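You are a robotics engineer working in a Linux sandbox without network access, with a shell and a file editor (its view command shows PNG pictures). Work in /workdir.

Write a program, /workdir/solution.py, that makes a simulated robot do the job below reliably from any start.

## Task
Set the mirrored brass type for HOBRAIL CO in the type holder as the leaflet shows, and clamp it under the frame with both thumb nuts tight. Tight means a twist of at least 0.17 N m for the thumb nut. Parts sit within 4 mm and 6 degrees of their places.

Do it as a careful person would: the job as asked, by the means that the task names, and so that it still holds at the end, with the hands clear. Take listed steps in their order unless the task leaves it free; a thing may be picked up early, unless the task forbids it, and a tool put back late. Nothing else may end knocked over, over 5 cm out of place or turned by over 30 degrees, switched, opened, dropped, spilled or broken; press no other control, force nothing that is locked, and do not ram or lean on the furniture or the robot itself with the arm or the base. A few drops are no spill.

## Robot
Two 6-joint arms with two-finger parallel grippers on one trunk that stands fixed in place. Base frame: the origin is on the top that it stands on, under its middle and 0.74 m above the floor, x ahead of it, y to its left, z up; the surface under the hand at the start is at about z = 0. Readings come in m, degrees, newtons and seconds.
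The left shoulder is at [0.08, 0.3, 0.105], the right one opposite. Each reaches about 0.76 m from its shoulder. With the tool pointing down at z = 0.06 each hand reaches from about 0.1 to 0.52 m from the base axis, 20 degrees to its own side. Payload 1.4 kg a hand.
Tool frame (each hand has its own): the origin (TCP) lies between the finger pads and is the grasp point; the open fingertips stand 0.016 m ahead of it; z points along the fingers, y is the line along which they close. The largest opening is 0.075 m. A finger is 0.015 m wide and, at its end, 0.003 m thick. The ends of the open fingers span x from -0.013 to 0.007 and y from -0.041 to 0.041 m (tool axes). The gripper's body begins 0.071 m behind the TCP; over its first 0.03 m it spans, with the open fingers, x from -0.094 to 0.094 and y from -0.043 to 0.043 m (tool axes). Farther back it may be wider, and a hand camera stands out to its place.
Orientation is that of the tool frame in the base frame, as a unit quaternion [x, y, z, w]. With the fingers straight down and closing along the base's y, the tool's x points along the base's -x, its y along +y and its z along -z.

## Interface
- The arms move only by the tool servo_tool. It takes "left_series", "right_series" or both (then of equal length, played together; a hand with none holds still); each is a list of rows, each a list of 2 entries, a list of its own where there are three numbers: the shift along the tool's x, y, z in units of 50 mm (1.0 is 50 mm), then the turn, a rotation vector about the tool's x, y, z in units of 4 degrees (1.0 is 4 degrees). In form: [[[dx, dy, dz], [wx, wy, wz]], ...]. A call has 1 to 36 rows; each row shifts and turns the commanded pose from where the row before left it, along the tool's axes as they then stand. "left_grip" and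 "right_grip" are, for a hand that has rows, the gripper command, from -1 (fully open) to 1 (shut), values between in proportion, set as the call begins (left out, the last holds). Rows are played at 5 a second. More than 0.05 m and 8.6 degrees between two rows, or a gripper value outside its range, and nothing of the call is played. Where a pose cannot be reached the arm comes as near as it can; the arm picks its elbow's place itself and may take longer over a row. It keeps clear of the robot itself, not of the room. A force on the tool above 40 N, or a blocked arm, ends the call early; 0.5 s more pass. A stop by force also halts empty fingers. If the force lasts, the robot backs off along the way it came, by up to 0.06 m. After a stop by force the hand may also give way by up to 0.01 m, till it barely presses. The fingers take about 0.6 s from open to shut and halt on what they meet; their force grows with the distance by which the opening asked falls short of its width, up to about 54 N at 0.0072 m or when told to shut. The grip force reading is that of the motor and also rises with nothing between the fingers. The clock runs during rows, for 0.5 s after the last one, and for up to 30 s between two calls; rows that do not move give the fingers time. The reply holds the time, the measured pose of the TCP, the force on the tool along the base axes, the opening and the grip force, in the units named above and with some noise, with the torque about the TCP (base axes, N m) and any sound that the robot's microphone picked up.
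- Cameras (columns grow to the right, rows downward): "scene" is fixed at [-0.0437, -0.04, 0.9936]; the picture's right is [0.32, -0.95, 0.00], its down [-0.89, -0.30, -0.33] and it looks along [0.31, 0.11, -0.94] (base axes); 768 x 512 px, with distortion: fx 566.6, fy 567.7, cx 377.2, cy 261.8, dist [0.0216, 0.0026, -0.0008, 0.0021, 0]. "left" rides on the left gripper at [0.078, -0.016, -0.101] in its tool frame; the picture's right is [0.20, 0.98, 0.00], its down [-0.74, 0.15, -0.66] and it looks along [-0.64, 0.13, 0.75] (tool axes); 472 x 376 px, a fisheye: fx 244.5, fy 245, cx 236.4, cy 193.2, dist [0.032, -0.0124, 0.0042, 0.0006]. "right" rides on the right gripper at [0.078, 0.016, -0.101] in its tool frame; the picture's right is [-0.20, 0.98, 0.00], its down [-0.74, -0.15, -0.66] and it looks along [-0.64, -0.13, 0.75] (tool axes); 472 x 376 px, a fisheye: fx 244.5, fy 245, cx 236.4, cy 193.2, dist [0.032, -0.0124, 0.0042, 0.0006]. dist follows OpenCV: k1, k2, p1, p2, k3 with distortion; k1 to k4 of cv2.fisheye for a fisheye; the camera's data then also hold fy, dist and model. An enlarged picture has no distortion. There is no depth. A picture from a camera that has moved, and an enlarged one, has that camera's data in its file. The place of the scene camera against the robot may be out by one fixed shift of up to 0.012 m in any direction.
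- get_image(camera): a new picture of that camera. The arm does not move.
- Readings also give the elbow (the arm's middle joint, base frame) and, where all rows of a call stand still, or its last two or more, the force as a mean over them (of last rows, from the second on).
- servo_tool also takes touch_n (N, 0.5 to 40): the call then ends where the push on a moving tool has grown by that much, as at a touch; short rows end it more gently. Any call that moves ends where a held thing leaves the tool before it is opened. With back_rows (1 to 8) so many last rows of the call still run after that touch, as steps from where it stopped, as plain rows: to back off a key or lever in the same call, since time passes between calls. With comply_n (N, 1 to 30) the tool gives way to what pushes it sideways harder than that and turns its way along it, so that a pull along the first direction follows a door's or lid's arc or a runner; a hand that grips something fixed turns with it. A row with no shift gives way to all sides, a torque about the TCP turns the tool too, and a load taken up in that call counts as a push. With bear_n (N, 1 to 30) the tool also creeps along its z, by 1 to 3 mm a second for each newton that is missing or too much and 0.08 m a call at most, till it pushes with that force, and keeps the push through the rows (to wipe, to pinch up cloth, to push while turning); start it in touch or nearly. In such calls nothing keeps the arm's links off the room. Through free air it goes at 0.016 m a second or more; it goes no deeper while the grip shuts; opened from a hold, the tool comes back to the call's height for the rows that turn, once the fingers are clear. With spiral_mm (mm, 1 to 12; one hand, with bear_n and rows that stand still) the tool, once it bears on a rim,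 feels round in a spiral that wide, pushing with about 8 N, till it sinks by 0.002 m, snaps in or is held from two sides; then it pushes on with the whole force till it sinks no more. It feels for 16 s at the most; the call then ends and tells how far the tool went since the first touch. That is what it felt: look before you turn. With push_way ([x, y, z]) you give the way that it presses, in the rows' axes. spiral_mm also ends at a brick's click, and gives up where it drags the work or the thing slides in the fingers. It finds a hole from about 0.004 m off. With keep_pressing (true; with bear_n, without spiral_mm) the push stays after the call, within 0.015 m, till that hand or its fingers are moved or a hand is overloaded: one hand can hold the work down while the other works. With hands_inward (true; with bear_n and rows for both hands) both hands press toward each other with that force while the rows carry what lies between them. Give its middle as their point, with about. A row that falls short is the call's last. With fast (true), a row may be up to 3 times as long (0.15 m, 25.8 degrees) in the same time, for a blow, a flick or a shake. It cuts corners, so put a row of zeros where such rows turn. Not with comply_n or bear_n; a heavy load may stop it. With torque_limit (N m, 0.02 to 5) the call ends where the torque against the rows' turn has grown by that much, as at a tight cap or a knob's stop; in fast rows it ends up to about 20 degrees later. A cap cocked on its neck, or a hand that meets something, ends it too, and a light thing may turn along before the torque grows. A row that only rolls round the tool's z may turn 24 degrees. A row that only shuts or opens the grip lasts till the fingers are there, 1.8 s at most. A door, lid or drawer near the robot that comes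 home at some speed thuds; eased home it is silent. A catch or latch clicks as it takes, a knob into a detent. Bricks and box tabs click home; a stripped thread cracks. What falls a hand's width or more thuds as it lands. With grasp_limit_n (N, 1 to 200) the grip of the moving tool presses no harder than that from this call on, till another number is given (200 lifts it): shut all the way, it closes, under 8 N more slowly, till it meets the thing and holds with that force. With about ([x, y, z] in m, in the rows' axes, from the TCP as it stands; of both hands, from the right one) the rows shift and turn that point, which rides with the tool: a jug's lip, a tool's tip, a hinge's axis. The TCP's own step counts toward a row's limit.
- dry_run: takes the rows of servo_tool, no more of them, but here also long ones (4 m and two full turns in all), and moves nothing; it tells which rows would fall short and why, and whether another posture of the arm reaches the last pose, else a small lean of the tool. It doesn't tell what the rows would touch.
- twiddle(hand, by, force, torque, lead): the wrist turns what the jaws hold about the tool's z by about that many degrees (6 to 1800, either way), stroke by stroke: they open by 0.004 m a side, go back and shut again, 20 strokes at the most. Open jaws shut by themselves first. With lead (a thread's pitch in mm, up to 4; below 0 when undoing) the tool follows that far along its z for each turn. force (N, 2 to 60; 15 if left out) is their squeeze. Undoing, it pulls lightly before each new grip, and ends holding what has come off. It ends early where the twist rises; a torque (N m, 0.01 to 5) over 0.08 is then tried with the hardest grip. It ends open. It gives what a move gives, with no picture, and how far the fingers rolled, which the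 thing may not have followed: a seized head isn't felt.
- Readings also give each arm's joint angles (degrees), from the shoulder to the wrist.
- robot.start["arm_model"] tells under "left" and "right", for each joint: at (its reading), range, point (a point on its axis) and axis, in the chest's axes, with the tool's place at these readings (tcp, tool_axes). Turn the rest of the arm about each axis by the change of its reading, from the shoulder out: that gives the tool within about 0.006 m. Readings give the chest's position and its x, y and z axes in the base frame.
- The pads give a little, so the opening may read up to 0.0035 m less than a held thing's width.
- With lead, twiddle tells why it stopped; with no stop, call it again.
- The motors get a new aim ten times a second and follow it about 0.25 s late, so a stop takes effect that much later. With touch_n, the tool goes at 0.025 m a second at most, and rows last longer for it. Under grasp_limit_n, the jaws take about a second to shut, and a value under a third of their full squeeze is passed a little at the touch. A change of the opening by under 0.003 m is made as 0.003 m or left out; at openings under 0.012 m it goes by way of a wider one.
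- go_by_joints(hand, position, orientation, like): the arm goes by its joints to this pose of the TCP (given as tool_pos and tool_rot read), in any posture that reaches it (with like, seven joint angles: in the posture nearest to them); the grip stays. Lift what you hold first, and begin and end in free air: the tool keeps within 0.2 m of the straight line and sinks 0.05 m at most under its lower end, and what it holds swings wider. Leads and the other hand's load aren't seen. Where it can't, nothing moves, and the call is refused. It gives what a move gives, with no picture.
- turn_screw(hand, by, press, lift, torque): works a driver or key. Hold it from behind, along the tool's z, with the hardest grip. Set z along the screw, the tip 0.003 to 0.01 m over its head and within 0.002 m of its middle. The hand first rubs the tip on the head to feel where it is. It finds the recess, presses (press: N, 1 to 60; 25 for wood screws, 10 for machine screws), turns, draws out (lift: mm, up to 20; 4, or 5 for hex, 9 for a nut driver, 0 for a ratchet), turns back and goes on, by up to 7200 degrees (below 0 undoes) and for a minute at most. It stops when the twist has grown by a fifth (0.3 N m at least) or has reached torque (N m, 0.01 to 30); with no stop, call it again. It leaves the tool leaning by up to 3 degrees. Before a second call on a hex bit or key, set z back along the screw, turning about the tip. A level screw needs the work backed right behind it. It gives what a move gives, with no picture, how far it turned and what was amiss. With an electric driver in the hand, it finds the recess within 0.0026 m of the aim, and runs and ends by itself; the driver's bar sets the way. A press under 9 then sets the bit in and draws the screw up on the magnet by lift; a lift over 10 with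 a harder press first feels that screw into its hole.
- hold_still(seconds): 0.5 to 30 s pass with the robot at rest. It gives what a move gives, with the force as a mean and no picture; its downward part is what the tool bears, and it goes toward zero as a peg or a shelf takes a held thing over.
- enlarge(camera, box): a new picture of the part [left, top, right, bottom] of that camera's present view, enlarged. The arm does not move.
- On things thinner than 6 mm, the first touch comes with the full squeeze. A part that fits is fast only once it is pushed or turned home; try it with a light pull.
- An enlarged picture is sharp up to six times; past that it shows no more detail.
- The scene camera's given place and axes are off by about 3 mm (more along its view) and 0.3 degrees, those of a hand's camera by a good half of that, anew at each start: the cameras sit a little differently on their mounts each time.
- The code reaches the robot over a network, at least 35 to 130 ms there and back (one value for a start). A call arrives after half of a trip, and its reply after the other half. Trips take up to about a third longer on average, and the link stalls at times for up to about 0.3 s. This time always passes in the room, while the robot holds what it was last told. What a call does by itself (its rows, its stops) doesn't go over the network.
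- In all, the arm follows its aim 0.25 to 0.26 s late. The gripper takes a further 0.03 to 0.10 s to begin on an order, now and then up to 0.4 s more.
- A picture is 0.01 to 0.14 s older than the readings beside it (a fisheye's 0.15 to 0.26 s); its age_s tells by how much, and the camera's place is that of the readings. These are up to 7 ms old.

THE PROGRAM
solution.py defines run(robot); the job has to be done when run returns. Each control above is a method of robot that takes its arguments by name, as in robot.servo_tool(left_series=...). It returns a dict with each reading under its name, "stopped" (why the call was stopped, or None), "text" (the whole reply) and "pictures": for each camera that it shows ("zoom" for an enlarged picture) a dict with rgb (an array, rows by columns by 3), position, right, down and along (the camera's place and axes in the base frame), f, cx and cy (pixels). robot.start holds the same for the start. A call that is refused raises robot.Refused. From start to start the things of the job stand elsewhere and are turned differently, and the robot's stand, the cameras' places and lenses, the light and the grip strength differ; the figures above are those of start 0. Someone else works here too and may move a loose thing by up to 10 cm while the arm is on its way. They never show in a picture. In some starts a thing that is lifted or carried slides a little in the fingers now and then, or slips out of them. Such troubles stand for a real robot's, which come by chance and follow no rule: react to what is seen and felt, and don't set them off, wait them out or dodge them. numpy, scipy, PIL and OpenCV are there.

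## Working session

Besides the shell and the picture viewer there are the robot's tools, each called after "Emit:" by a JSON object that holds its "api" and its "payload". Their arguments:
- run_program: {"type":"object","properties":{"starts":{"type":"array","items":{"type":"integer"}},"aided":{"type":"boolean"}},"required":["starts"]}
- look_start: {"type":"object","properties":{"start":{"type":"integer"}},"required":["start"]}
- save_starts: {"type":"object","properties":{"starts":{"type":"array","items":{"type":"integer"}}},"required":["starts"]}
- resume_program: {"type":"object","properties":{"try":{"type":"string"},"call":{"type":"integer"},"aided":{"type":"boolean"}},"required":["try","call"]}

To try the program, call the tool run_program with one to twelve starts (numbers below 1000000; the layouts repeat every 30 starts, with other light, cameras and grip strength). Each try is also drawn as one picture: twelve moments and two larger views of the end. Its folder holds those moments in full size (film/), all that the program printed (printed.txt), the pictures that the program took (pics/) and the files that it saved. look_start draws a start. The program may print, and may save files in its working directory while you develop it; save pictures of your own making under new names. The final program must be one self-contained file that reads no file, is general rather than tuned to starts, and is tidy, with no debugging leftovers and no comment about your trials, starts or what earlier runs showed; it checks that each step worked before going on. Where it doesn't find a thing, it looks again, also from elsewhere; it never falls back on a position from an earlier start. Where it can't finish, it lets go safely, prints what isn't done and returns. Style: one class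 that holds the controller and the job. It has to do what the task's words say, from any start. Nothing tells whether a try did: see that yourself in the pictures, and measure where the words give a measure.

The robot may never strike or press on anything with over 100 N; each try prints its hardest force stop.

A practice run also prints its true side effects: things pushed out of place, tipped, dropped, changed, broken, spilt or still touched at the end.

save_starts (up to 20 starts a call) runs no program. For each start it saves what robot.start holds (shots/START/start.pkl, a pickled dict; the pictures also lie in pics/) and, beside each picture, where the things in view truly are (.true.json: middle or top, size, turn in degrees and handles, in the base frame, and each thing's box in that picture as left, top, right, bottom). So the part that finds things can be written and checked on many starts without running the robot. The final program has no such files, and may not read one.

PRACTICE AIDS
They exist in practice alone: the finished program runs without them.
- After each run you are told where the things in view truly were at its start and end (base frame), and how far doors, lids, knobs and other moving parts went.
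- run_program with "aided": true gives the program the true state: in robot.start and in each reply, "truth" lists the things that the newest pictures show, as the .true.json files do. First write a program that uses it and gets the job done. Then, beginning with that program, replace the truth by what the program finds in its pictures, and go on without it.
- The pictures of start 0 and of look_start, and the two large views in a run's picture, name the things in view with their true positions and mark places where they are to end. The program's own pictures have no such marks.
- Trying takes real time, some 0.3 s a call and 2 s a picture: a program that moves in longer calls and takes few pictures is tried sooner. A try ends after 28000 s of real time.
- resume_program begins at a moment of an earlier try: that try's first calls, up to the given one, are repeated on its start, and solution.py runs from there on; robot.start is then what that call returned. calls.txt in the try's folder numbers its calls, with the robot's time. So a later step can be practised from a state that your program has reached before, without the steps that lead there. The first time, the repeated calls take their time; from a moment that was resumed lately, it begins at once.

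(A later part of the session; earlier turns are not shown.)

```bash
cd /workdir; cat src/d_find.py
```

```text
    def calibrate_arm(self, hand):
        """Learns an arm's errors from varied views of the holder and the frame."""
        options = [(target, self.solve(hand, target)[0]) for part in (self.frame, self.holder) for end in (-80, 0, 80)
                   for target in self.vantages(hand, carry(part.pose, [end, 0, 0]), (110, 130), 15)]
        visited, good = [self.joints(hand)], 0
        while options and good < 8 and len(visited) < 12:
            novelty = [min(np.linalg.norm((joints - other) * [2, 2, 2, 2, 2, 1]) for other in visited) for _, joints in options]
            target, joints = options.pop(int(np.argmax(novelty) if good else np.argmin(novelty)))
            visited.append(joints)
            self.travel(hand, target, 110)
            for part in (self.frame, self.holder):
                view = self.shoot(hand, carry(part.pose, part.shape.corners * [1.1, 1.8, 1]))
                found = view and self.locate(view, part, part.pose, 1.5, 0.3)
                if found and found.share > 0.45 and found.score > 0.6 and found.strain < 6:
                    self.absorb(found)
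                    good += 1
        return good >= 3

    def vantages(self, hand, point, heights, margin=6):
        """Tool poses from which the hand's camera has a clear view of a point."""
        for yaw, lean, height in itertools.product(range(-180, 180, 30), (0, 20), heights):
            target = pointing_down([0, 0, height], yaw, lean)
            eye = carry(target, self.arms[hand].mount[:3, 3])
            ahead = (eye[2] - point[2]) * np.tan(np.radians(lean * 0.6 + 12))
            target[:2, 3] = point[:2] - eye[:2] - rotation([0, 0, yaw])[:2, 0] * ahead
            if self.feasible(hand, target, 40, margin):
                yield target

    def nearest(self, hand, targets):
        """The tool pose that takes the least turning of the joints; None if there is none."""
        return min(targets, key=lambda target: np.linalg.norm(self.solve(hand, target)[0] - self.joints(hand)), default=None)

    # ---- The bench ----

    def parking(self, hand, bearing=60, radius=220):
        """A high tool pose at a bearing outward from the arm's base."""
        arm = self.arms[hand]
        place = arm.points[0] * [1, 1, 0] + rotation([0, 0, bearing * arm.side]) @ [radius, 0, 160]
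        return pointing_down(place, bearing * arm.side, 22)

    def park(self, hand, target=None):
        target = self.parking(hand) if target is None else target
        if np.linalg.norm(difference(target, self.tool(hand))[:3]) > 30:
            self.travel(hand, target, 140)

    def make_way(self, hand):
        """Takes the other hand aside."""
        other = HANDS[1 - HANDS.index(hand)]
        place = self.tool(other)[:3, 3]
        if place[1] * self.arms[other].side < 450 or place[2] < 130:
            self.park(other)

    def unveil(self, points):
        """Takes both arms to where they hide the fewest of the points from the scene camera; tells which then show."""
        eye, shown = self.camera_pose(self.scene.lens)[:3, 3], np.ones(len(points), bool)
        for hand in sorted(HANDS, key=lambda hand: abs(self.tool(hand)[1, 3])):
            options = [self.parking(hand, bearing, radius) for bearing in (60, 85, 110, 20, -20) for radius in (220, 340)]
            veils = [hidden(points, eye, self.limbs(hand, self.solve(hand, target)[0])) for target in options]
            best = int(np.argmin([veil.sum() for veil in veils]))
            self.park(hand, options[best])
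            shown &= ~veils[best]
        return shown

    def find_board(self):
        self.unveil(np.array(list(itertools.product(range(130, 460, 30), range(-200, 380, 30), [20.0]))))
        view = self.shoot("scene", box_corners((60, -520, 0), (560, 620, 0)))
        shape, middle = board_shape(), np.array([300.0, 0, BOARD_TOP])
        start = self.sweep(self.edge_maps(view, middle, 750, 4), shape, pose(middle), np.arange(70, 110, 0.7), 250)[0][1]
        found = self.fit(view, shape, start, self.view_spread(view, start, 6, 1), view.blockers)
        if found is not None and found.score > 0.3:
            self.board = self.levelled(found.pose, BOARD_TOP)
        return self.board is not None

    def find_long(self, part):
        """Finds the holder or the frame through the scene camera, with the arms at one place after another."""
        grid = carry(self.board, list(itertools.product(range(-270, 271, 30), range(-120, 211, 30), [10])))
        for attempt in range(4):
            self.unveil(grid[self.random.random(len(grid)) < 0.2 ** attempt] if attempt < 2 else grid[attempt::97])
            view = self.shoot("scene", grid)
            fits = [found for raised in ((0,) if part is self.holder else (FRAME_REST, 0))
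                    for found in self.long_fits(view, part, raised)]
            for rough in sorted(fits, key=lambda found: -found.score)[:3]:
                raised = rough.guess[2, 3] - BOARD_TOP
                guess = self.levelled(rough.pose, BOARD_TOP + raised)
                close = self.shoot("scene", carry(guess, part.shape.corners * [1.1, 1.5, 1]))
                found = close and self.locate(close, part, guess, 4, 0.5)
                if found and found.score > 0.55 and found.share > 0.55 and self.tells_apart(part, found):
                    part.pose, part.raised = self.levelled(self.absorb(found), BOARD_TOP + raised), raised
                    return True
        return False

    def long_fits(self, view, part, raised):
        """Rough fits of a long part at the likeliest places in a picture."""
        shape, middle, starts = self.assembly(part)[0], self.board[:3, 3] + [0, 0, raised], []
        maps = self.edge_maps(view, middle + [0, 0, shape.plane], 460, 2.5)
        yaws = np.arange(0, 180, 1.5)
        for _, start in self.sweep(maps, shape, pose(middle), yaws, 300, 3):
            if len(starts) < 3 and all(np.linalg.norm(start[:3, 3] - other[:3, 3]) > 35 for other in starts):
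                starts.append(start)
        fits = [self.fit(view, shape, start, self.view_spread(view, start, 5, 1.5), view.blockers) for start in starts]
        return [found for found in fits if found is not None]

    def tells_apart(self, part, found):
        """Whether a fit shows this long part and not its look-alike: the frame is the one with the bare board inside."""
        other = self.frame if part is self.holder else self.holder
        if other.pose is not None and other.seat is None and np.linalg.norm(other.pose[:2, 3] - found.pose[:2, 3]) < 40:
            return False
        view = found.view
        rival = self.fit(view, other.shape, found.pose, self.view_spread(view, found.pose, 5, 0.5) + np.diag([0, 0, 30, 0, 0, 0]),
                         view.blockers, pose([0, 0, part.shape.plane - other.shape.plane]) @ found.pose)
        return other.seat is not None or rival is None or rival.score < found.score

    @staticmethod
    def levelled(where, height):
        """A long part's pose laid flat at a height, with its x axis toward the robot's left."""
        return pose([*where[:2, 3], height], [0, 0, heading(where[:3, 0]) % 180])

    def off_board(self, points):
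        """How far points lie beyond the board's edge; negative on the board."""
        return (abs(carry(inverse(self.board), points)[..., :2]) - np.array(BOARD_SIZE) / 2).max(-1)

    def floors(self, point):
        """The heights that the surface at a point may have: the board's, the table's or, at the edge, either."""
        outside = self.off_board(point)
        return [BOARD_TOP] * int(outside < 12) + [0.0] * int(outside > -6)

    def surroundings(self):
        """The leaflet behind the board and the robot's own posts and base plates, as solids."""
        edge = -BOARD_SIZE[1] / 2 - 6
        leaflet = [(x, y, z) for x in (-600, 600) for y, z in ((edge, -20), (edge - 130, 300), (edge - 400, 300), (edge - 400, -20))]
        bases = [arm.points[0] * [1, 1, 0] for arm in self.arms.values()]
        posts = [np.vstack([circle(0, 42, z, 8) for z in (-20, 150)]) + base for base in bases + [np.zeros(3)]]
        plates = [box_corners((-36, -100, -20), (36, 100, 12)) + base for base in bases]
        return [solid(corners) for corners in [carry(self.board, leaflet)] + posts + plates]

    def feasible(self, hand, target, opening, margin):
        """Whether the arm reaches a pose and keeps a margin to the surroundings there."""
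        if self.solve(hand, target)[1] < 5:
            return False
        return clearance(carry(target, hand_points(opening)), self.walls).min() > margin

    # ---- Loose parts ----

    def judge(self, found):
        """Rates a fit from 0 to about 1, by its edges, its colour and its letter."""
        shape, view = found.shape, found.view
        merit = found.score + 0.08 * (shape.name == "nut")
        middle = shape.corners.mean(0)
        points = carry(found.pose, middle + (shape.points[found.shown] - middle) * 0.7)
        colours = self.sample(view, self.project(view, points)[0][None])[0]
        golden = (colours[:, 0] - colours[:, 2] > 0.3).mean()
        if shape.glyph is not None and found.pose[2, 2] > 0.8:
            merit = 0.6 * merit + 0.45 * self.glyph_match(view, shape, found.pose, view.blockers)
        # Steel may mirror the wooden table, so a golden tint counts only a little against it.
        return merit - (max(0, 0.6 - golden) if shape.brass else 0.15 * golden)

    def identify(self, view, maps, centres, kinds):
        """The part, out of (shape, rest) kinds, that best explains the edges near one of the centres."""
        trials = []
        for centre, (shape, rest) in itertools.product(centres, kinds):
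            yaws = np.arange(0, (shape.period or 1) if rest == 0 else 360, 7.5)
            for score, start in self.sweep(maps, shape, pose(centre) @ shape.rests[rest], yaws, 11)[:3]:
                if rest == 0 and shape.glyph is not None:
                    score = 0.8 * score + 0.15 * self.glyph_match(view, shape, start, [])
                trials.append((score, shape, start))
        trials.sort(key=lambda trial: -trial[0])
        occluders, fits = view.blockers + self.obstacles(*self.loose()), []
        for score, shape, start in trials[:8]:
            found = score > 0.2 and self.fit(view, shape, start, self.view_spread(view, start, 1.2, 4), occluders)
            if found and found.share > 0.6:
                found.merit = self.judge(found)
                fits.append(found)
        return max(fits, key=lambda found: found.merit, default=None)

    def spot(self, view, centre, radius, kinds):
        """The small parts, not yet known, that a picture shows within a square around centre."""
        if view is None or not kinds:
            return []
        maps = self.edge_maps(view, np.r_[centre[:2], BOARD_TOP + 22], radius + 45, 1.0)
        for hull in view.hulls[:3]:
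            self.blank(maps, hull, 3)
        for part in (self.holder, self.frame):
            if (where := self.whereabouts(part)) is not None:
                self.blank(maps, carry(where, part.shape.corners), 2)
        for corners in self.rests:
            self.blank(maps, corners, 2)
        sums = np.array([cv2.blur(layer, (24, 24)) for layer in maps.layers])
        busy = np.minimum(sums[:4], sums[4:]).max(0)
        columns, rows = np.meshgrid(*[np.arange(len(busy))] * 2)
        ground = maps.origin + np.dstack([columns, rows, 0 * rows])
        busy[busy < maximum_filter(busy, 9)] = 0
        busy[(abs(ground - centre)[..., :2] > radius).any(-1) | (carry(inverse(self.board), ground)[..., 1] < -BOARD_SIZE[1] / 2)] = 0

        def strike(shape, where, reach):
            column, row = self.cast(maps, carry(where, shape.corners).mean(0))
            busy[np.hypot(rows - row, columns - column) < reach] = 0

        for part in self.loose():
            if part.pose is not None:
                strike(part.shape, part.pose, 20)
        finds = []
        for _ in range(14):
            peak = np.unravel_index(busy.argmax(), busy.shape)
            if busy[peak] < 0.035:
                break
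            ray = (ground[peak] - maps.eye) / (maps.origin[2] - maps.eye[2])
            middles = [(maps.eye + ray * (floor + 15 - maps.eye[2]), floor) for floor in (BOARD_TOP, 0.0)]
            centres = [np.r_[middle[:2], floor] for middle, floor in middles
                       if floor in self.floors(middle) and not hidden(middle[None], maps.eye, view.blockers)[0]]
            found = self.identify(view, maps, centres, kinds)
            busy[np.hypot(rows - peak[0], columns - peak[1]) < 15] = 0
            if found and found.merit > (0.56 if view.camera == "scene" else 0.72):
                finds.append(found)
                strike(found.shape, found.pose, 24)
        return finds

    def loose(self):
        return [part for part in self.blocks + self.nuts if part.seat is None]

    def tiles(self, size, margin):
        """The middles of squares that cover the board, and the table around it by a margin."""
        low, high = np.array(BOARD_SIZE) / -2 - [margin, 0], np.array(BOARD_SIZE) / 2 + margin
        ranges = [np.linspace(a + size / 2, b - size / 2, int(np.ceil((b - a) / size))) for a, b in zip(low, high)]
        return carry(self.board, list(itertools.product(*ranges, [0])))

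    def kinds(self, lying):
        """The (shape, rest) pairs to look for: all loose parts upright, or the missing ones in any other way."""
        shapes = {part.shape.name: part.shape for part in self.loose() if part.pose is None or not lying}
        return [(shape, rest) for shape in shapes.values()
                for rest in (range(1, len(shape.rests) - 2 * (shape.period == 180)) if lying else [0])]

    def clues(self):
        """Yields places worth a close look: where the scene camera shows something new, and then every place."""
        unseen, views, tried = self.tiles(30, 70), [], []

        def fresh(finds):
            places = [(found.merit < 0.68, carry(found.pose, found.shape.corners).mean(0)) for found in finds]
            for _, place in sorted(places, key=lambda entry: (entry[0], entry[1][1])):
                known = [carry(part.pose, part.shape.corners).mean(0) for part in self.loose() if part.pose is not None]
                if all(np.linalg.norm((place - other)[:2]) > 22 for other in known + tried):
                    tried.append(place)
                    yield place

        for _ in range(3):
            shown = self.unveil(unseen + [0, 0, 12])
            views = [(self.shoot("scene", centre + box_corners((-115, -115, 0), (115, 115, 20))), centre, 108)
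                     for centre in self.tiles(200, 70) if (abs(unseen[shown] - centre).max(1) < 100).any()]
            yield from fresh([found for view in views for found in self.spot(*view, self.kinds(False))])
            if sum(part.pose is None for part in self.loose()) < 3:
                yield from fresh([found for view in views for found in self.spot(*view, self.kinds(True))])
            unseen = unseen[~shown]
            if not len(unseen):
                break
        yield from sorted(self.tiles(130, 70), key=lambda centre: centre[1])

    @staticmethod
    def nearer_first(point):
        return HANDS if point[1] > 0 else HANDS[::-1]

    def inspect(self, centre):
        """Takes a close look at a place with the nearer hand that can, and notes the parts that show there."""
        centre = np.r_[centre[:2], BOARD_TOP]
        for hand in self.nearer_first(centre):
            target = self.nearest(hand, self.vantages(hand, centre, (120,), 12))
            if target is not None and self.arms[hand].load is None:
                self.make_way(hand)
                self.grip(hand, 75)
                self.travel(hand, target, 120)
                return self.take_stock(hand, centre, 75)

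    def take_stock(self, hand, centre, radius):
        """Gives the places of the new parts that this hand's camera shows around centre to parts of their kinds."""
        view = self.shoot(hand, centre + box_corners((-radius - 10, -radius - 10, 0), (radius + 10, radius + 10, 25)))
        for lying in (False, True):
            for found in sorted(self.spot(view, centre, radius, self.kinds(lying)), key=lambda found: -found.merit):
                twins = sorted((part for part in self.loose() if part.shape is found.shape), key=lambda part: part.pose is not None)
                if twins[0].pose is None or (len(twins) == 1 and not lying and found.merit > 0.85):
                    twins[0].pose = self.settled(twins[0], found.pose)

    def search(self, *parts):
        """Looks for small parts until all are known; tells whether they are."""
        for place in self.clues():
            self.inspect(place)
            if all(part.pose is not None for part in parts):
                return True
        return False
```

```bash
cd /workdir; cat src/e_plan.py
```

```text
    # ---- Planning ----

    def efforts(self, hand, targets, openings, obstacles):
        """How awkward each tool pose is among the obstacles; infinite where it can't be taken."""
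        slacks = np.minimum(self.solve(hand, targets)[1], self.solve(hand, pose([0, 0, 42]) @ targets)[1] + 3)
        result = np.full(len(targets), np.inf)
        for i in np.flatnonzero(slacks >= 5):
            points = carry(targets[i], hand_points(openings[i]))
            low = points[points[:, 2] < max(60, points[:, 2].min() + 1)]
            ground = low[:, 2] - BOARD_TOP * (self.off_board(low) < 3)
            room = min(clearance(points, self.walls).min() - 5, clearance(low, obstacles).min(), ground.min() + 1)
            if room >= 2:
                lean = np.degrees(np.arccos(min(1, -targets[i, 2, 2])))
                misses = sum(np.linalg.norm(difference(targets[i], miss)) < 14 for miss in self.arms[hand].misses)
                result[i] = (lean / 25) ** 2 + 6 / slacks[i] + 2 / room + misses ** 3
        return result

    @staticmethod
    def eased(part, where, grasp):
        """Where to let go of a part that is to lie at a pose: a hand that would lean far lets it fall the last degrees."""
        tool = where @ grasp
        lean = np.degrees(np.arctan2(tool[2, 0], -tool[2, 2]))
        tilted = nudged(where, np.r_[0, 0, 0, -tool[:3, 1] * np.sign(lean) * np.clip(abs(lean) - 30, 0, 15)])
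        before, after = carry(where, part.shape.corners), carry(tilted, part.shape.corners)
        return pose([*(before - after).mean(0)[:2], before[:, 2].min() - after[:, 2].min()]) @ tilted

    def holds(self, part, where, purpose="take", skew=np.eye(4)):
        """The effort of each (hand, grasp number) that can take a part at a pose, lay it there or set it in the holder."""
        targets = where @ np.array([grasp.pose for grasp in part.shape.grasps])
        numbers = np.flatnonzero((targets[:, 2, 2] < -0.58) & (abs(targets[:, 2, 1]) < 0.16))
        grasps = {number: part.shape.grasps[number] for number in numbers if part.shape.grasps[number].final or purpose != "set"}
        if not grasps:
            return {}
        targets = np.array([(self.eased(part, where, grasp.pose) if purpose == "lay" else where) @ grasp.pose @ skew
                            for grasp in grasps.values()])
        openings = [grasp.width + 14 for grasp in grasps.values()]
        obstacles = [planes for planes in self.obstacles(part) if purpose != "set" and clearance(where[None, :3, 3], [planes])[0] < 170]
        return {(hand, number): effort for hand in HANDS
                for number, effort in zip(grasps, self.efforts(hand, targets, openings, obstacles)) if effort < np.inf}

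    def reaches(self, points):
        """The distances of points from the two arms' bases."""
        return np.array([np.linalg.norm(points[:, :2] - arm.points[0, :2], axis=1) for arm in self.arms.values()])

    def free_spots(self, part):
        """A few clear places on the board: near each arm and between the two."""
        grid = carry(self.board, list(itertools.product(range(-390, 391, 15), range(-100, 136, 15), [0])))
        room, reach = clearance(grid + [0, 0, 9], self.obstacles(part) + [solid(rest) for rest in self.rests]), self.reaches(grid)
        crowding = 8 * np.maximum(0, 55 - room) + 1e4 * (room < 30)
        spots = []
        for strain in (abs(reach - 270).max(0), abs(reach - 270).max(0), abs(reach[0] - 260), abs(reach[1] - 260)):
            spots.append(grid[np.argmin(strain + crowding)])
            crowding = crowding + 1e4 * (np.linalg.norm(grid - spots[-1], axis=1) < 60)
        return spots

    def plan(self, part, seat):
        """The first move on the easiest way to a seat: its hand, its grasp and where to put the part down, if at all."""
        goals = self.holds(part, self.holder.pose @ seat, "set")
        twins = [part.pose @ pose(turn=[0, 0, yaw]) for yaw in range(0, 360, part.shape.period or 30)]
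        starts = [(where, self.holds(part, where)) for where in twins]

        def link(first, second):
            return min(((first[key] + second[key], key) for key in first if key in second), default=(np.inf, None))

        def best_of(stops):
            moves = [(cost + effort, key, where, stop) for stop, efforts, cost in stops for where, here in starts
                     for effort, key in [link(here, efforts)]]
            return min(moves, key=lambda move: move[0])

        best = best_of([(None, goals, 0)])
        for rests in (part.shape.rests[:1], part.shape.rests) if part.shape.small else ():
            if best[0] < (3.5 if len(rests) == 1 else np.inf):
                break
            stops = [pose(spot, [0, 0, yaw]) @ rest for spot in self.free_spots(part) for rest in rests for yaw in range(0, 360, 30)]
            takes, lays = ([self.holds(part, stop, purpose) for stop in stops] for purpose in ("take", "lay"))
            remaining = dict(goals)
            for _ in range(4):
                costs = [2 + link(efforts, remaining)[0] for efforts in takes]
                for efforts, cost in zip(lays, costs):
                    remaining.update({key: effort + cost for key, effort in efforts.items() if effort + cost < remaining.get(key, np.inf)})
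            best = min(best, best_of(list(zip(stops, lays, costs))), key=lambda move: move[0])
        cost, key, where, stop = best
        if cost > 30:
            return None
        part.pose = where
        return Record(hand=key[0], grasp=part.shape.grasps[key[1]], stop=stop)

    # ---- Picking and carrying ----

    def around(self, hand, part, where, margin):
        """The points that a picture of a part should hold; of a long one, the stretch from the camera to past the fingers."""
        if part.shape.small:
            return carry(where, box_corners(part.shape.corners.min(0) - margin, part.shape.corners.max(0) + margin))
        tool = self.tool(hand)
        eye, tip = carry(tool, [self.arms[hand].mount[:3, 3], TIP])
        ahead = rotation([0, 0, heading(-tool[:3, 0])])
        ends = np.array([eye - ahead[:, 0] * 15, tip + ahead[:, 0] * (margin + 35)])
        ends[:, 2] = where[2, 3] + part.shape.plane
        return np.vstack([ends + ahead[:, 1] * side for side in (-36, 36)])

    def look_at(self, hand, part, place, turn):
        """The pose of a lying part as this hand's camera sees it now; None if it is not where it was."""
        view = self.shoot(hand, self.around(hand, part, part.pose, 20))
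        found = view and self.locate(view, part, part.pose, place, turn)
        if not found or found.share < 0.25 or found.strain > 7 or self.judge(found) < 0.6:
            return None
        seen = self.absorb(found)
        part.pose = self.settled(part, seen)
        return seen

    def settled(self, part, seen):
        """The pose in which a part seen so must lie on the floor under it."""
        rest = max(part.shape.rests, key=lambda rest: rest[2, :3] @ seen[2, :3])
        if part.shape.period == 0:
            seen = seen @ pose(turn=[0, 0, (heading(seen[2]) - heading(rest[2])) * (abs(rest[2, 2]) < 0.5)])
        middle = carry(seen, part.shape.corners).mean(0)
        floor = min(self.floors(middle), key=lambda floor: abs(floor + rest[2, 3] - seen[2, 3]))
        flat = pose([0, 0, floor + part.raised], [0, 0, heading((seen @ inverse(rest))[:3, 0])]) @ rest
        flat[:2, 3] += (middle - carry(flat, part.shape.corners).mean(0))[:2]
        return flat

    def pick(self, hand, part, grasp):
        """Takes a part, aiming by the hand's camera on the way down; tells whether it is held."""
        arm = self.arms[hand]
        self.grip(hand, grasp.width + 14)
        self.travel(hand, pose([0, 0, 45]) @ part.pose @ grasp.pose)
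        for height, place, turn in ((18, 4, 4), (1, 2, 2)):
            for _ in range(3):
                seen = self.look_at(hand, part, place, turn)
                if seen is None:
                    return False
                target = pose([0, 0, height]) @ seen @ grasp.pose
                if height > 1 or np.linalg.norm(difference(target, self.tool(hand))[:2]) < 2.5:
                    break
                self.move(hand, pose([0, 0, 17]) @ target)
            self.move(hand, target, step=8)
        for attempt in range(5):
            seen = self.look_at(hand, part, 2, 2)
            if seen is None or attempt == 4 or (abs(difference(seen @ grasp.pose, self.tool(hand))[:3]) < [1.3, 1.3, 1]).all():
                break
            self.move(hand, seen @ grasp.pose)
        before = inverse(part.pose if seen is None else seen) @ self.tool(hand)
        self.grip(hand, 0, grasp_limit_n=30 if part.shape.small else 200)
        self.play(hand, [STILL] * 2)
        if abs(self.opening(hand) + 0.6 - grasp.width) > 2:
            return False
        arm.load, arm.grasp, part.raised = part, self.squared(before, grasp), 0.0
        self.shift(hand, [0, 0, 45], step=10)
        return self.check_load(hand)

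    @staticmethod
    def squared(actual, grasp):
        """The grasp once the closing pads have centred the part and turned it flat against them."""
        error = difference(inverse(actual), inverse(grasp.pose))
        return inverse(nudged(inverse(grasp.pose), error * [1, 0, 1, 0, 1, 0]))

    def check_load(self, hand, view=None):
        """Measures how the held part sits in the fingers, in a given picture only if it has slid; tells whether it is there."""
        arm, tool = self.arms[hand], self.tool(hand)
        part, guess, given = arm.load, tool @ inverse(arm.grasp), view is not None
        if self.opening(hand) < 6:
            return False
        view = view or self.shoot(hand, self.around(hand, part, guess, 12))
        occluders = view.blockers + self.obstacles(part)

        def freedom(slide, tilt):
            return spread_along(tool, [slide, 0.8, slide, 0.5, tilt, 0.5])

        near = self.fit(view, part.shape, guess, freedom(0.6, 1) if given else freedom(1.5, 3), occluders)
        if given and (near is None or near.score > 0.72):
            return True
        starts = [pose([0, 0, -drop]) @ guess for drop in (0, 4, 8, 12)]
        far = self.best_fit(view, part.shape, guess, freedom(4, 8), occluders, starts[:4 if near is None or near.score < 0.8 else 1])
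        if far and far.score > max(0.5, near.score + (0.12 if given else 0.02) if near else 0):
            arm.grasp = inverse(far.pose) @ tool
        elif near and near.score > 0.5 and not given:
            arm.grasp = inverse(near.pose) @ tool
        elif not given:
            return False
        return True

    def release(self, hand, width):
        """Opens the fingers a little and lifts them clear."""
        self.grip(hand, width + 9)
        self.arms[hand].load = None
        self.shift(hand, [0, 0, 40], step=10)

    def put_down(self, hand, where):
        """Sets the held part down at a free place and looks how it then lies."""
        arm = self.arms[hand]
        part, width = arm.load, self.opening(hand)
        self.travel(hand, pose([0, 0, 40]) @ self.eased(part, where, arm.grasp) @ arm.grasp)
        if self.check_load(hand) or self.opening(hand) > 6:
            target = self.eased(part, where, arm.grasp) @ arm.grasp
            self.move(hand, pose([0, 0, 7]) @ target, step=10)
            self.move(hand, pose([0, 0, -3]) @ target, step=3)
        part.pose = self.settled(part, self.tool(hand) @ inverse(arm.grasp))
        self.release(hand, width)
        if part.shape.small:
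            middle, part.pose = carry(part.pose, part.shape.corners).mean(0) * [1, 1, 0] + [0, 0, BOARD_TOP], None
            self.take_stock(hand, middle, 25)
        elif self.look_at(hand, part, 3, 2) is None:
            self.find_long(part)

    def give_up(self, hand, part):
        """Frees the hand of a part, and forgets where the part is unless it is seen put down."""
        arm = self.arms[hand]
        if arm.load is not part or self.opening(hand) < 6:
            self.release(hand, part.shape.width + 5)
            part.pose = None
            return
        lying = self.settled(part, self.tool(hand) @ inverse(arm.grasp))
        corners = carry(lying, part.shape.corners)
        level = pose(-np.r_[corners.mean(0)[:2], corners[:, 2].min()]) @ lying
        stops = [pose(spot, [0, 0, yaw]) @ level for spot in self.free_spots(part) for yaw in range(0, 360, 30)]
        if part is self.frame:
            stops = [self.frame_home @ pose(turn=[0, 0, yaw]) for yaw in (0, 180)]
            part.raised = self.frame_home[2, 3] - BOARD_TOP
        targets = np.array([self.eased(part, stop, arm.grasp) @ arm.grasp for stop in stops])
        efforts = self.efforts(hand, targets, [round(self.opening(hand)) + 14] * len(stops), self.obstacles(part))
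        self.put_down(hand, stops[int(np.argmin(efforts))])

    def sweeps(self, part):
        """Yields ways to push a part toward more room, best first: a hand, the tip's start and end, and the tool's slant."""
        corners, obstacles = carry(part.pose, part.shape.corners), self.obstacles(part)
        middle = np.r_[corners.mean(0)[:2], corners[:, 2].min() + 6]
        slants = np.array([pointing_down([0, 0, 0], yaw, lean) @ pose(turn=[0, 0, roll]) @ pose(-TIP) for lean in (0, 20, 36, 45)
                           for yaw in range(0, 360 if lean else 1, 15) for roll in range(0, 360, 15)])
        tracks = []
        for bearing in range(0, 360, 20):
            track = middle + np.outer([-27, 0, 20, 40, 56], rotation([0, 0, bearing])[:, 0])
            edge = self.off_board(track[1:]) * (1 if middle[2] < BOARD_TOP else -1)
            room = np.minimum(clearance(track[1:] + [0, 0, 3], obstacles + self.walls), edge)
            if room.min() > min(17, room[0] - 1.5):
                crowding = max(0, 200 - self.reaches(track[-1:]).min()) + 2 * max(0, 40 - room[-1])
                tracks.append((crowding + 10 * self.random.random(), track))
        for (_, track), hand in itertools.product(sorted(tracks, key=lambda entry: entry[0]), self.nearer_first(middle)):
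            options, costs = slants, np.zeros(len(slants))
            for point, among in ((track[0], self.obstacles()), (track[1], obstacles), (track[3], obstacles)):
                if len(options):
                    costs += self.efforts(hand, pose(point) @ options, [6] * len(options), among)
                    options, costs = options[costs < 40], costs[costs < 40]
            if len(options):
                yield hand, track[0], track[3], options[np.argmin(costs)]

    def rake(self, part):
        """Pushes a part that no grasp can take a little way with the fingertips."""
        for hand, start, end, slant in itertools.islice(self.sweeps(part), 1):
            before = part.pose
            self.arms[hand].misses.append(pose(start) @ slant)
            self.make_way(hand)
            self.grip(hand, 40)
            self.travel(hand, pose(start + [0, 0, 42]) @ slant)
            seen = self.look_at(hand, part, 4, 4)
            if seen is not None:
                shift = (seen - before)[:3, 3]
                self.grip(hand, 6)
                self.move(hand, *[pose(point + shift) @ slant for point in (start, end)], step=4, touch_n=20)
                self.shift(hand, [0, 0, 42], step=10)
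        part.pose = None

    def fetch(self, part, seat):
        """Gets a part into a hand that can take it to its seat, by way of free places if need be; returns that hand."""
        for _ in range(25):
            if part.pose is None and not (self.search(part) if part.shape.small else self.find_long(part)):
                return None
            move = self.plan(part, seat)
            if move is None and part.shape.small:
                self.rake(part)
                continue
            if move is None:
                part.pose = None
                continue
            self.make_way(move.hand)
            target = part.pose @ move.grasp.pose
            if not self.pick(move.hand, part, move.grasp):
                self.arms[move.hand].misses.append(target)
                self.give_up(move.hand, part)
            elif move.stop is None:
                return move.hand
            else:
                self.put_down(move.hand, move.stop)
        return None
```

```bash
cd /workdir; cat src/f_job.py src/g_nuts.py src/h_run.py
```

```text
    # ---- Working in the holder ----

    def see_holder(self, hand, margin=10, learn=False):
        """A fit of the holder with what is set in it, through this hand's camera; None if it is not where it was."""
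        holder = self.holder
        shape, members = self.assembly(holder)
        view = self.shoot(hand, self.around(hand, holder, holder.pose, margin))
        if view and self.arms[hand].load is not None and not self.check_load(hand, view):
            return None
        found = view and self.best_fit(view, shape, holder.pose, self.view_spread(view, holder.pose, 1 + learn, 0.3),
                                       view.blockers + self.obstacles(*members), [self.arms[hand].holder_seen])
        if not found or found.score < 0.55 or found.strain > 7:
            return None
        if learn:
            found.pose = self.absorb(found)
            holder.pose = self.levelled(found.pose, BOARD_TOP)
        self.arms[hand].holder_seen = found.pose
        return found

    def approach(self, hand, goal, margin):
        """Carries the held part to a pose in the holder's frame; tells whether the part and the holder then show."""
        arm = self.arms[hand]
        for _ in range(2):
            self.travel(hand, self.holder.pose @ goal @ arm.grasp, 100 if arm.load.shape.small else 115)
            if not self.check_load(hand):
                return False
            if self.see_holder(hand, margin, learn=arm.load.shape.small):
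                return True
            if not self.find_long(self.holder):
                return False
            self.make_way(hand)
        return False

    def held_in(self, hand, frame):
        """The pose of the held part in another pose's frame."""
        return inverse(frame) @ self.tool(hand) @ inverse(self.arms[hand].grasp)

    def align(self, hand, goal, tolerance, tries=5):
        """Brings the held part to a pose in the holder's frame; returns the holder's pose as last seen."""
        for attempt in range(tries):
            found = self.see_holder(hand)
            if not found:
                return None
            if attempt == tries - 1 or (abs(difference(goal, self.held_in(hand, found.pose))) < tolerance).all():
                return found.pose
            self.move(hand, found.pose @ goal @ self.arms[hand].grasp, step=8)

    def lead(self, hand, holder, *goals, **options):
        """Leads the held part through poses in the holder's frame; returns its pose there as then seen."""
        self.move(hand, *[holder @ goal @ self.arms[hand].grasp for goal in goals], step=2.5, **options)
        found = self.see_holder(hand)
        return self.held_in(hand, found.pose) if found else None

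    def line_end(self):
        """Where the set line ends, and where it would end without gaps."""
        done = [block for block in self.blocks if block.seat is not None]
        packed = sum(block.shape.width for block in done) - SLOT_SIZE[0] / 2
        return max(packed, done[-1].seat[0, 3] + done[-1].shape.width / 2) if done else packed, packed

    @staticmethod
    def in_slot(x, y=0.0, z=SLOT_FLOOR, roll=0.0, pitch=0.0):
        """A block's pose in the holder's frame."""
        return pose([x, y, z], rotation([roll, pitch, 0]) @ rotation([0, 0, 180]))

    def tip_in(self, hand, start, entry, side):
        """Tips the held block into the slot, one edge first; returns the holder's pose if the block got in."""
        at, rim, roll, offset, pitch = self.in_slot, HOLDER_SIZE[2], 12 * side, 3 * side, 2 * (entry != start)
        holder = self.align(hand, at(start, offset, 29, roll), [2.5, 1.3, 2, 2, 2, 1])
        if holder is None:
            return None
        low = rim - 1.5
        now = self.lead(hand, holder, at(entry, offset, 28.5, roll, pitch), at(entry, offset, low, roll, pitch))
        while now is not None and now[2, 3] > rim - 0.3 and low > rim - 6:
            low -= 2
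            now = self.lead(hand, holder, at(entry, offset, low, roll, pitch), onward=True)
        across = at(entry, -9 * side, low - 1, roll, pitch)
        now = self.lead(hand, holder, across, across, at(entry, -8 * side, low - 6, roll * 0.8, pitch),
                        at(entry, -3 * side, low - 9, 0, 2), at(entry, 0, low - 12, 0, 2), onward=True)
        if now is not None and now[2, 3] > rim - 4 and abs(now[1, 3]) < 1.5:
            shake = [at(start + x, y, low - 15, 0, 2) for x, y in ((0, 4), (2, 0), (0, -4), (-2, 0), (0, 0))]
            now = self.lead(hand, holder, *shake, onward=True)
        if now is not None and now[2, 3] < rim - 3 and abs(now[1, 3]) < 1.8:
            return holder
        self.move(hand, holder @ at(start, 0, 38) @ self.arms[hand].grasp, step=5, onward=True)
        return None

    def set_block(self, hand, block, attempt):
        """Puts the held block in the slot and slides it against the line."""
        arm, half, at = self.arms[hand], block.shape.width / 2, self.in_slot
        end, packed = self.line_end()
        home, tight = packed + half, SLOT_SIZE[0] / 2 - end - 2 * half < 14
        start = end + half + (5 if tight else 8)

        def ease(side):
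            return min(7, self.solve(hand, self.holder.pose @ at(home, 0, HOLDER_SIZE[2], 12 * side) @ arm.grasp)[1])

        side = max((1, -1) if attempt % 2 else (-1, 1), key=ease)
        if not self.approach(hand, at(start, 3 * side, 60, 12 * side), 60):
            return False
        if not 11 < carry(arm.grasp, TIP)[2] < 21 or arm.grasp[2, 2] > -0.75:
            return False
        self.move(hand, self.holder.pose @ at(start, 3 * side, 44, 12 * side) @ arm.grasp, step=8)
        if self.align(hand, at(start, 3 * side, 43, 12 * side), [2.5, 2.5, 4, 2, 2, 1.5]) is None:
            return False
        holder = self.tip_in(hand, start, home - 5 if tight else start, side)
        if holder is None:
            return False
        height = SLOT_FLOOR + 4.5
        for push in (8, 12, 16, 20):
            now = self.lead(hand, holder, at(home - push, 0, height, 0, 3), onward=True)
            if now is None or now[0, 3] < home + 1.3:
                break
            height += np.clip(SLOT_FLOOR + 4.5 - now[2, 3], -3, 2)
        now = self.lead(hand, holder, *[at(home - push + 1, 0, SLOT_FLOOR - depth, 0, 3) for depth in (5, 1)], onward=True)
        if now is None or now[2, 3] > SLOT_FLOOR + 7.5 or abs(now[1, 3]) > 1.8 or now[0, 3] > end + half + 5:
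            self.move(hand, holder @ at(start, 0, 45) @ arm.grasp, step=5, onward=True)
            return False
        block.seat = at(home)
        self.line_up()
        self.release(hand, HEAD_DEPTH)
        return True

    def line_up(self):
        """Works out the seats of the set blocks from their widths and the gaps before them."""
        end = 0.2 - SLOT_SIZE[0] / 2
        for block in self.blocks:
            if block.seat is not None:
                block.seat[0, 3] = end + block.gap + block.shape.width / 2
                end += block.gap + block.shape.width + 0.04

    def measure_line(self, hand):
        """Measures how the set blocks stand, as far as they show from where the hand is; returns those that do."""
        seen, measured, end = self.see_holder(hand, 130, learn=True), [], -SLOT_SIZE[0] / 2
        for block in self.blocks:
            if not seen or block.seat is None:
                break
            guess, view, half = seen.pose @ block.seat, seen.view, block.shape.width / 2
            found = self.fit(view, block.shape, guess, spread_along(guess, [2, 0.6, 0.2, 0.2, 0.2, 1.5]),
                             view.blockers + self.obstacles(block))
            if not found or found.share < 0.25 or self.judge(found) < 0.55:
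                end = None
                continue
            where = inverse(seen.pose) @ found.pose
            block.seat = pose([*where[:2, 3], SLOT_FLOOR], [0, 0, heading(where[:3, 0])])
            if end is not None:
                gap = where[0, 3] - half - end
                block.gap = gap if gap > (1 if measured else 1.8) else 0.0
            end = where[0, 3] + half
            measured.append(block)
        self.line_up()
        return measured

    def set_frame(self, hand):
        """Lowers the held frame over the studs and the type, feeling again wherever it sits on them."""
        arm, seat = self.arms[hand], HOLDER_SIZE[2]

        def at(z, offset=(0, 0)):
            return pose([*offset, z])

        if not self.approach(hand, at(62), 10) or self.align(hand, at(48), [2, 2, 3, 1, 1, 0.6]) is None:
            return False
        for attempt in range(12):
            offset = self.random.normal(0, 0.8, 2) * (attempt > 3)
            holder = self.align(hand, at(40.5, offset), [0.7, 0.6, 1.5, 1, 0.6, 0.25], 6)
            now = holder if holder is None else self.lead(hand, holder, at(31, offset))
            if now is None:
                return False
            if now[2, 3] < STUD_TOP - 2.5:
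                now = self.lead(hand, holder, at(seat - 4, offset), onward=True)
                if now is not None and now[2, 3] < seat + 2.5:
                    self.frame.seat = at(seat)
                    self.release(hand, FRAME_SIZE[1])
                    return True
            self.move(hand, holder @ at(42, offset) @ arm.grasp, step=4, onward=True)
            self.check_load(hand)
        return False

    # ---- The nuts ----

    def swing(self, hand, centre):
        """The widest run of falling yaws of a nut at centre through which the hand can turn it."""
        runs, last = [], None
        for yaw in np.arange(720, 0, -7.5):
            target = self.holder.pose @ pose(centre, [0, 0, yaw]) @ self.arms[hand].grasp
            joints = self.solve(hand, target)[0] if self.feasible(hand, target, 40, 8) else None
            if joints is not None:
                if last is None or abs(joints - last).max() > 40:
                    runs.append([])
                runs[-1].append(yaw)
            last = joints
        return max(runs, key=len, default=[])

    def twist(self, hand, holder, centre, yaws, **options):
        """Turns the hand about a nut's axis from the first yaw through the others; returns how far it got."""
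        arm, before = self.arms[hand], self.joints(hand)
        first, *targets = [holder @ pose(centre, [0, 0, yaw]) @ arm.grasp for yaw in yaws]
        arm.aim = self.forward(hand, self.closest(hand, first, 2.5))[0]
        self.move(hand, *targets, onward=True, **options)
        return abs((self.joints(hand) - before) @ self.forward(hand, before)[1][5])

    def start_nut(self, hand, nut, x):
        """Sets the held nut on a stud and gives it a first turn; tells whether it then holds against a light pull."""
        yaws = self.swing(hand, [x, 0, STUD_TOP])
        for attempt in range(5 if len(yaws) > 6 else 0):
            centre = np.r_[self.random.normal([x, 0], 0.8 * (attempt > 1)), STUD_TOP + 4]
            goal = pose(centre, [0, 0, yaws[0]])
            if not self.approach(hand, pose([0, 0, 20]) @ goal, 40):
                return False
            holder = self.align(hand, pose([0, 0, 8]) @ goal, [2, 2, 3, 1, 1, 8])
            holder = holder if holder is None else self.align(hand, goal, [0.7, 0.7, 1.3, 1, 1, 8], 7)
            if holder is None:
                return False
            self.play(hand, [STILL] * 8, bear_n=3)
            nut.turned = self.twist(hand, holder, centre, yaws, bear_n=3)
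            before = self.tool(hand)[2, 3]
            self.shift(hand, [0, 0, 10], step=3)
            if self.tool(hand)[2, 3] - before < 2.5 and self.opening(hand) > 6:
                self.shift(hand, [0, 0, -7], step=3)
                return True
        return False

    def tighten(self, hand, nut, x):
        """Runs a started nut down stroke by stroke, then twists it until it has twice withstood the torque."""
        arm, snug, held, torque = self.arms[hand], False, 0, 0.28
        arm.load, arm.grasp = None, nut.shape.grasps[0].pose
        for _ in range(45):
            nut.seat = pose([x, 0, max(FRAME_TOP, STUD_TOP - 0.5 - nut.turned / 360 * PITCH)])
            centre = nut.seat[:3, 3] + [0, 0, 1]
            self.grip(hand, nut.shape.width + 16)
            yaws = self.swing(hand, centre)
            if not yaws:
                return False
            here = int(np.argmin(abs(wrapped(np.array(yaws) - heading(self.held_in(hand, self.holder.pose)[:3, 0])))))
            first = min(here, len(yaws) // 3) if snug else 0
            self.move(hand, *[self.holder.pose @ pose(centre, [0, 0, yaw]) @ arm.grasp for yaw in yaws[first:here + 1][::-1]])
            holder = self.align(hand, pose(centre, [0, 0, yaws[first]]), [2, 2, 1.6, 2, 2, 10])
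            if holder is None:
                return False
            if snug:
                reply = self.call("twiddle", hand=hand, by=60, force=60, torque=torque)
                held = held + 1 if "torque" in (reply["stopped"] or "") else 0
                if held == 2:
                    return True
                torque = max(0.21, torque - 0.02 * (held == 0))
                continue
            self.grip(hand, 0, grasp_limit_n=40)
            if abs(self.opening(hand) + 1 - nut.shape.width) < 2.5:
                nut.turned += self.twist(hand, holder, centre, yaws[first:], torque_limit=0.12)
                snug = nut.turned > (1700 if self.state["stopped"] else 2600)
        return False

    # ---- The job ----

    def prepare(self):
        """Finds the board, the holder and the frame, calibrates both arms on them and finds the small parts."""
        if not self.find_board():
            return False
        self.walls = self.surroundings()
        if not self.find_long(self.holder) or not self.find_long(self.frame):
            return False
        self.frame_home = self.frame.pose
        self.rests = [carry(self.frame.pose, box_corners((x - 12, -37, -self.frame.raised), (x + 12, 37, 0.1))) for x in (-80, 80)]
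        for hand in HANDS:
            self.make_way(hand)
            self.travel(hand, pointing_down([280, 250 * self.arms[hand].side, 120], 0), 120)
            self.calibrate_mount(hand)
            self.grip(hand, 30)
            self.calibrate_arm(hand)
        self.search(*self.loose())
        self.draw_holder()
        return True

    def draw_holder(self):
        """Moves the holder a little way out if it stands too close to an arm's base to work in."""
        holder, obstacles = self.holder, self.obstacles(self.holder) + [solid(rest) for rest in self.rests]
        rim = np.vstack([np.linspace(*edge, 25) for edge in outline(rectangle(*HOLDER_SIZE[:2], 5))])

        def cramp(where):
            return max(0, 165 - self.reaches(carry(where, [[x, 0, 0] for x in np.linspace(-STUD_X, STUD_X, 9)])).min())

        if cramp(holder.pose) < 15:
            return
        steps = [np.array([x, y, 0, 0, 0, yaw]) for x in range(0, 36, 5) for y in range(-30, 31, 10) for yaw in range(-18, 19, 3)]
        steps = [step for step in steps if np.hypot(*step[:2]) <= 35 and clearance(carry(nudged(holder.pose, step), rim), obstacles).min() > 14]
        steps.sort(key=lambda step: cramp(nudged(holder.pose, step)) + 0.1 * np.linalg.norm(step))
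        here = self.holds(holder, holder.pose)
        for goal in [nudged(holder.pose, step) for step in steps[:10]]:
            there = self.holds(holder, goal)
            shared = [key for key in here if key in there]
            if shared and cramp(goal) < cramp(holder.pose) - 10:
                hand, number = min(shared, key=lambda key: here[key] + there[key])
                self.make_way(hand)
                if self.pick(hand, holder, holder.shape.grasps[number]) or self.arms[hand].load is holder:
                    self.put_down(hand, goal)
                else:
                    self.release(hand, holder.shape.width + 5)
                return

    def choose(self, part, place):
        """Of like loose parts, lets this one be the one that lies nearest to a place."""
        twins = [other for other in self.loose() if other.shape is part.shape]
        poses = sorted((other.pose for other in twins), key=lambda where: np.inf if where is None else np.linalg.norm(where[:3, 3] - place))
        for other, where in zip(twins, poses):
            other.pose = where

    def add_block(self, block):
        self.choose(block, carry(self.holder.pose, [self.line_end()[0] - 100, 0, 0]))
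        for attempt in range(4):
            hand = self.fetch(block, self.in_slot(self.line_end()[0] + block.shape.width / 2 + 2, 0, SLOT_FLOOR + 4))
            if hand is None:
                return False
            if self.set_block(hand, block, attempt) or (self.opening(hand) > 6 and self.set_block(hand, block, attempt + 1)):
                self.move(hand, pose([0, 0, 40]) @ self.tool(hand), **{hand + "_grip": -1})
                self.measure_line(hand)
                return True
            self.give_up(hand, block)
        return False

    def add_frame(self):
        for _ in range(3):
            hand = self.fetch(self.frame, pose([0, 0, HOLDER_SIZE[2] + 4]))
            if hand is None:
                return False
            if self.set_frame(hand):
                return True
            self.give_up(hand, self.frame)
        return False

    def add_nut(self, nut, x):
        self.choose(nut, carry(self.holder.pose, [3 * x, 0, 0]))
        for _ in range(3):
            hand = self.fetch(nut, pose([x, 0, STUD_TOP]))
            if hand is None:
                return False
            if self.start_nut(hand, nut, x):
                tight = self.tighten(hand, nut, x)
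                self.release(hand, nut.shape.width + 6)
                return tight
            self.give_up(hand, nut)
        return False

    def work(self):
        """Does the steps in their order; returns the names of those that are not done."""
        steps = [("finding the holder and the frame", self.prepare, ())]
        steps += [(f"block {block.shape.name.replace('_', 'spacer')}", self.add_block, (block,)) for block in self.blocks]
        steps += [("frame", self.add_frame, ())]
        steps += [(f"{side} nut", self.add_nut, (nut, x)) for side, nut, x in zip(("right", "left"), self.nuts, (-STUD_X, STUD_X))]
        for number, (_, step, arguments) in enumerate(steps):
            if not step(*arguments):
                return [name for name, _, _ in steps[number:]]
        return []

    def withdraw(self):
        """Puts down whatever is held and takes both hands clear."""
        for hand, arm in self.arms.items():
            if arm.load is not None:
                self.give_up(hand, arm.load)
        for hand in sorted(HANDS, key=lambda hand: abs(self.tool(hand)[1, 3])):
            self.park(hand)


def run(robot):
    setter = TypeSetter(robot)
    undone = setter.work()
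    setter.withdraw()
    print("Not done: " + ", ".join(undone) if undone else "The type is set and clamped.")
```

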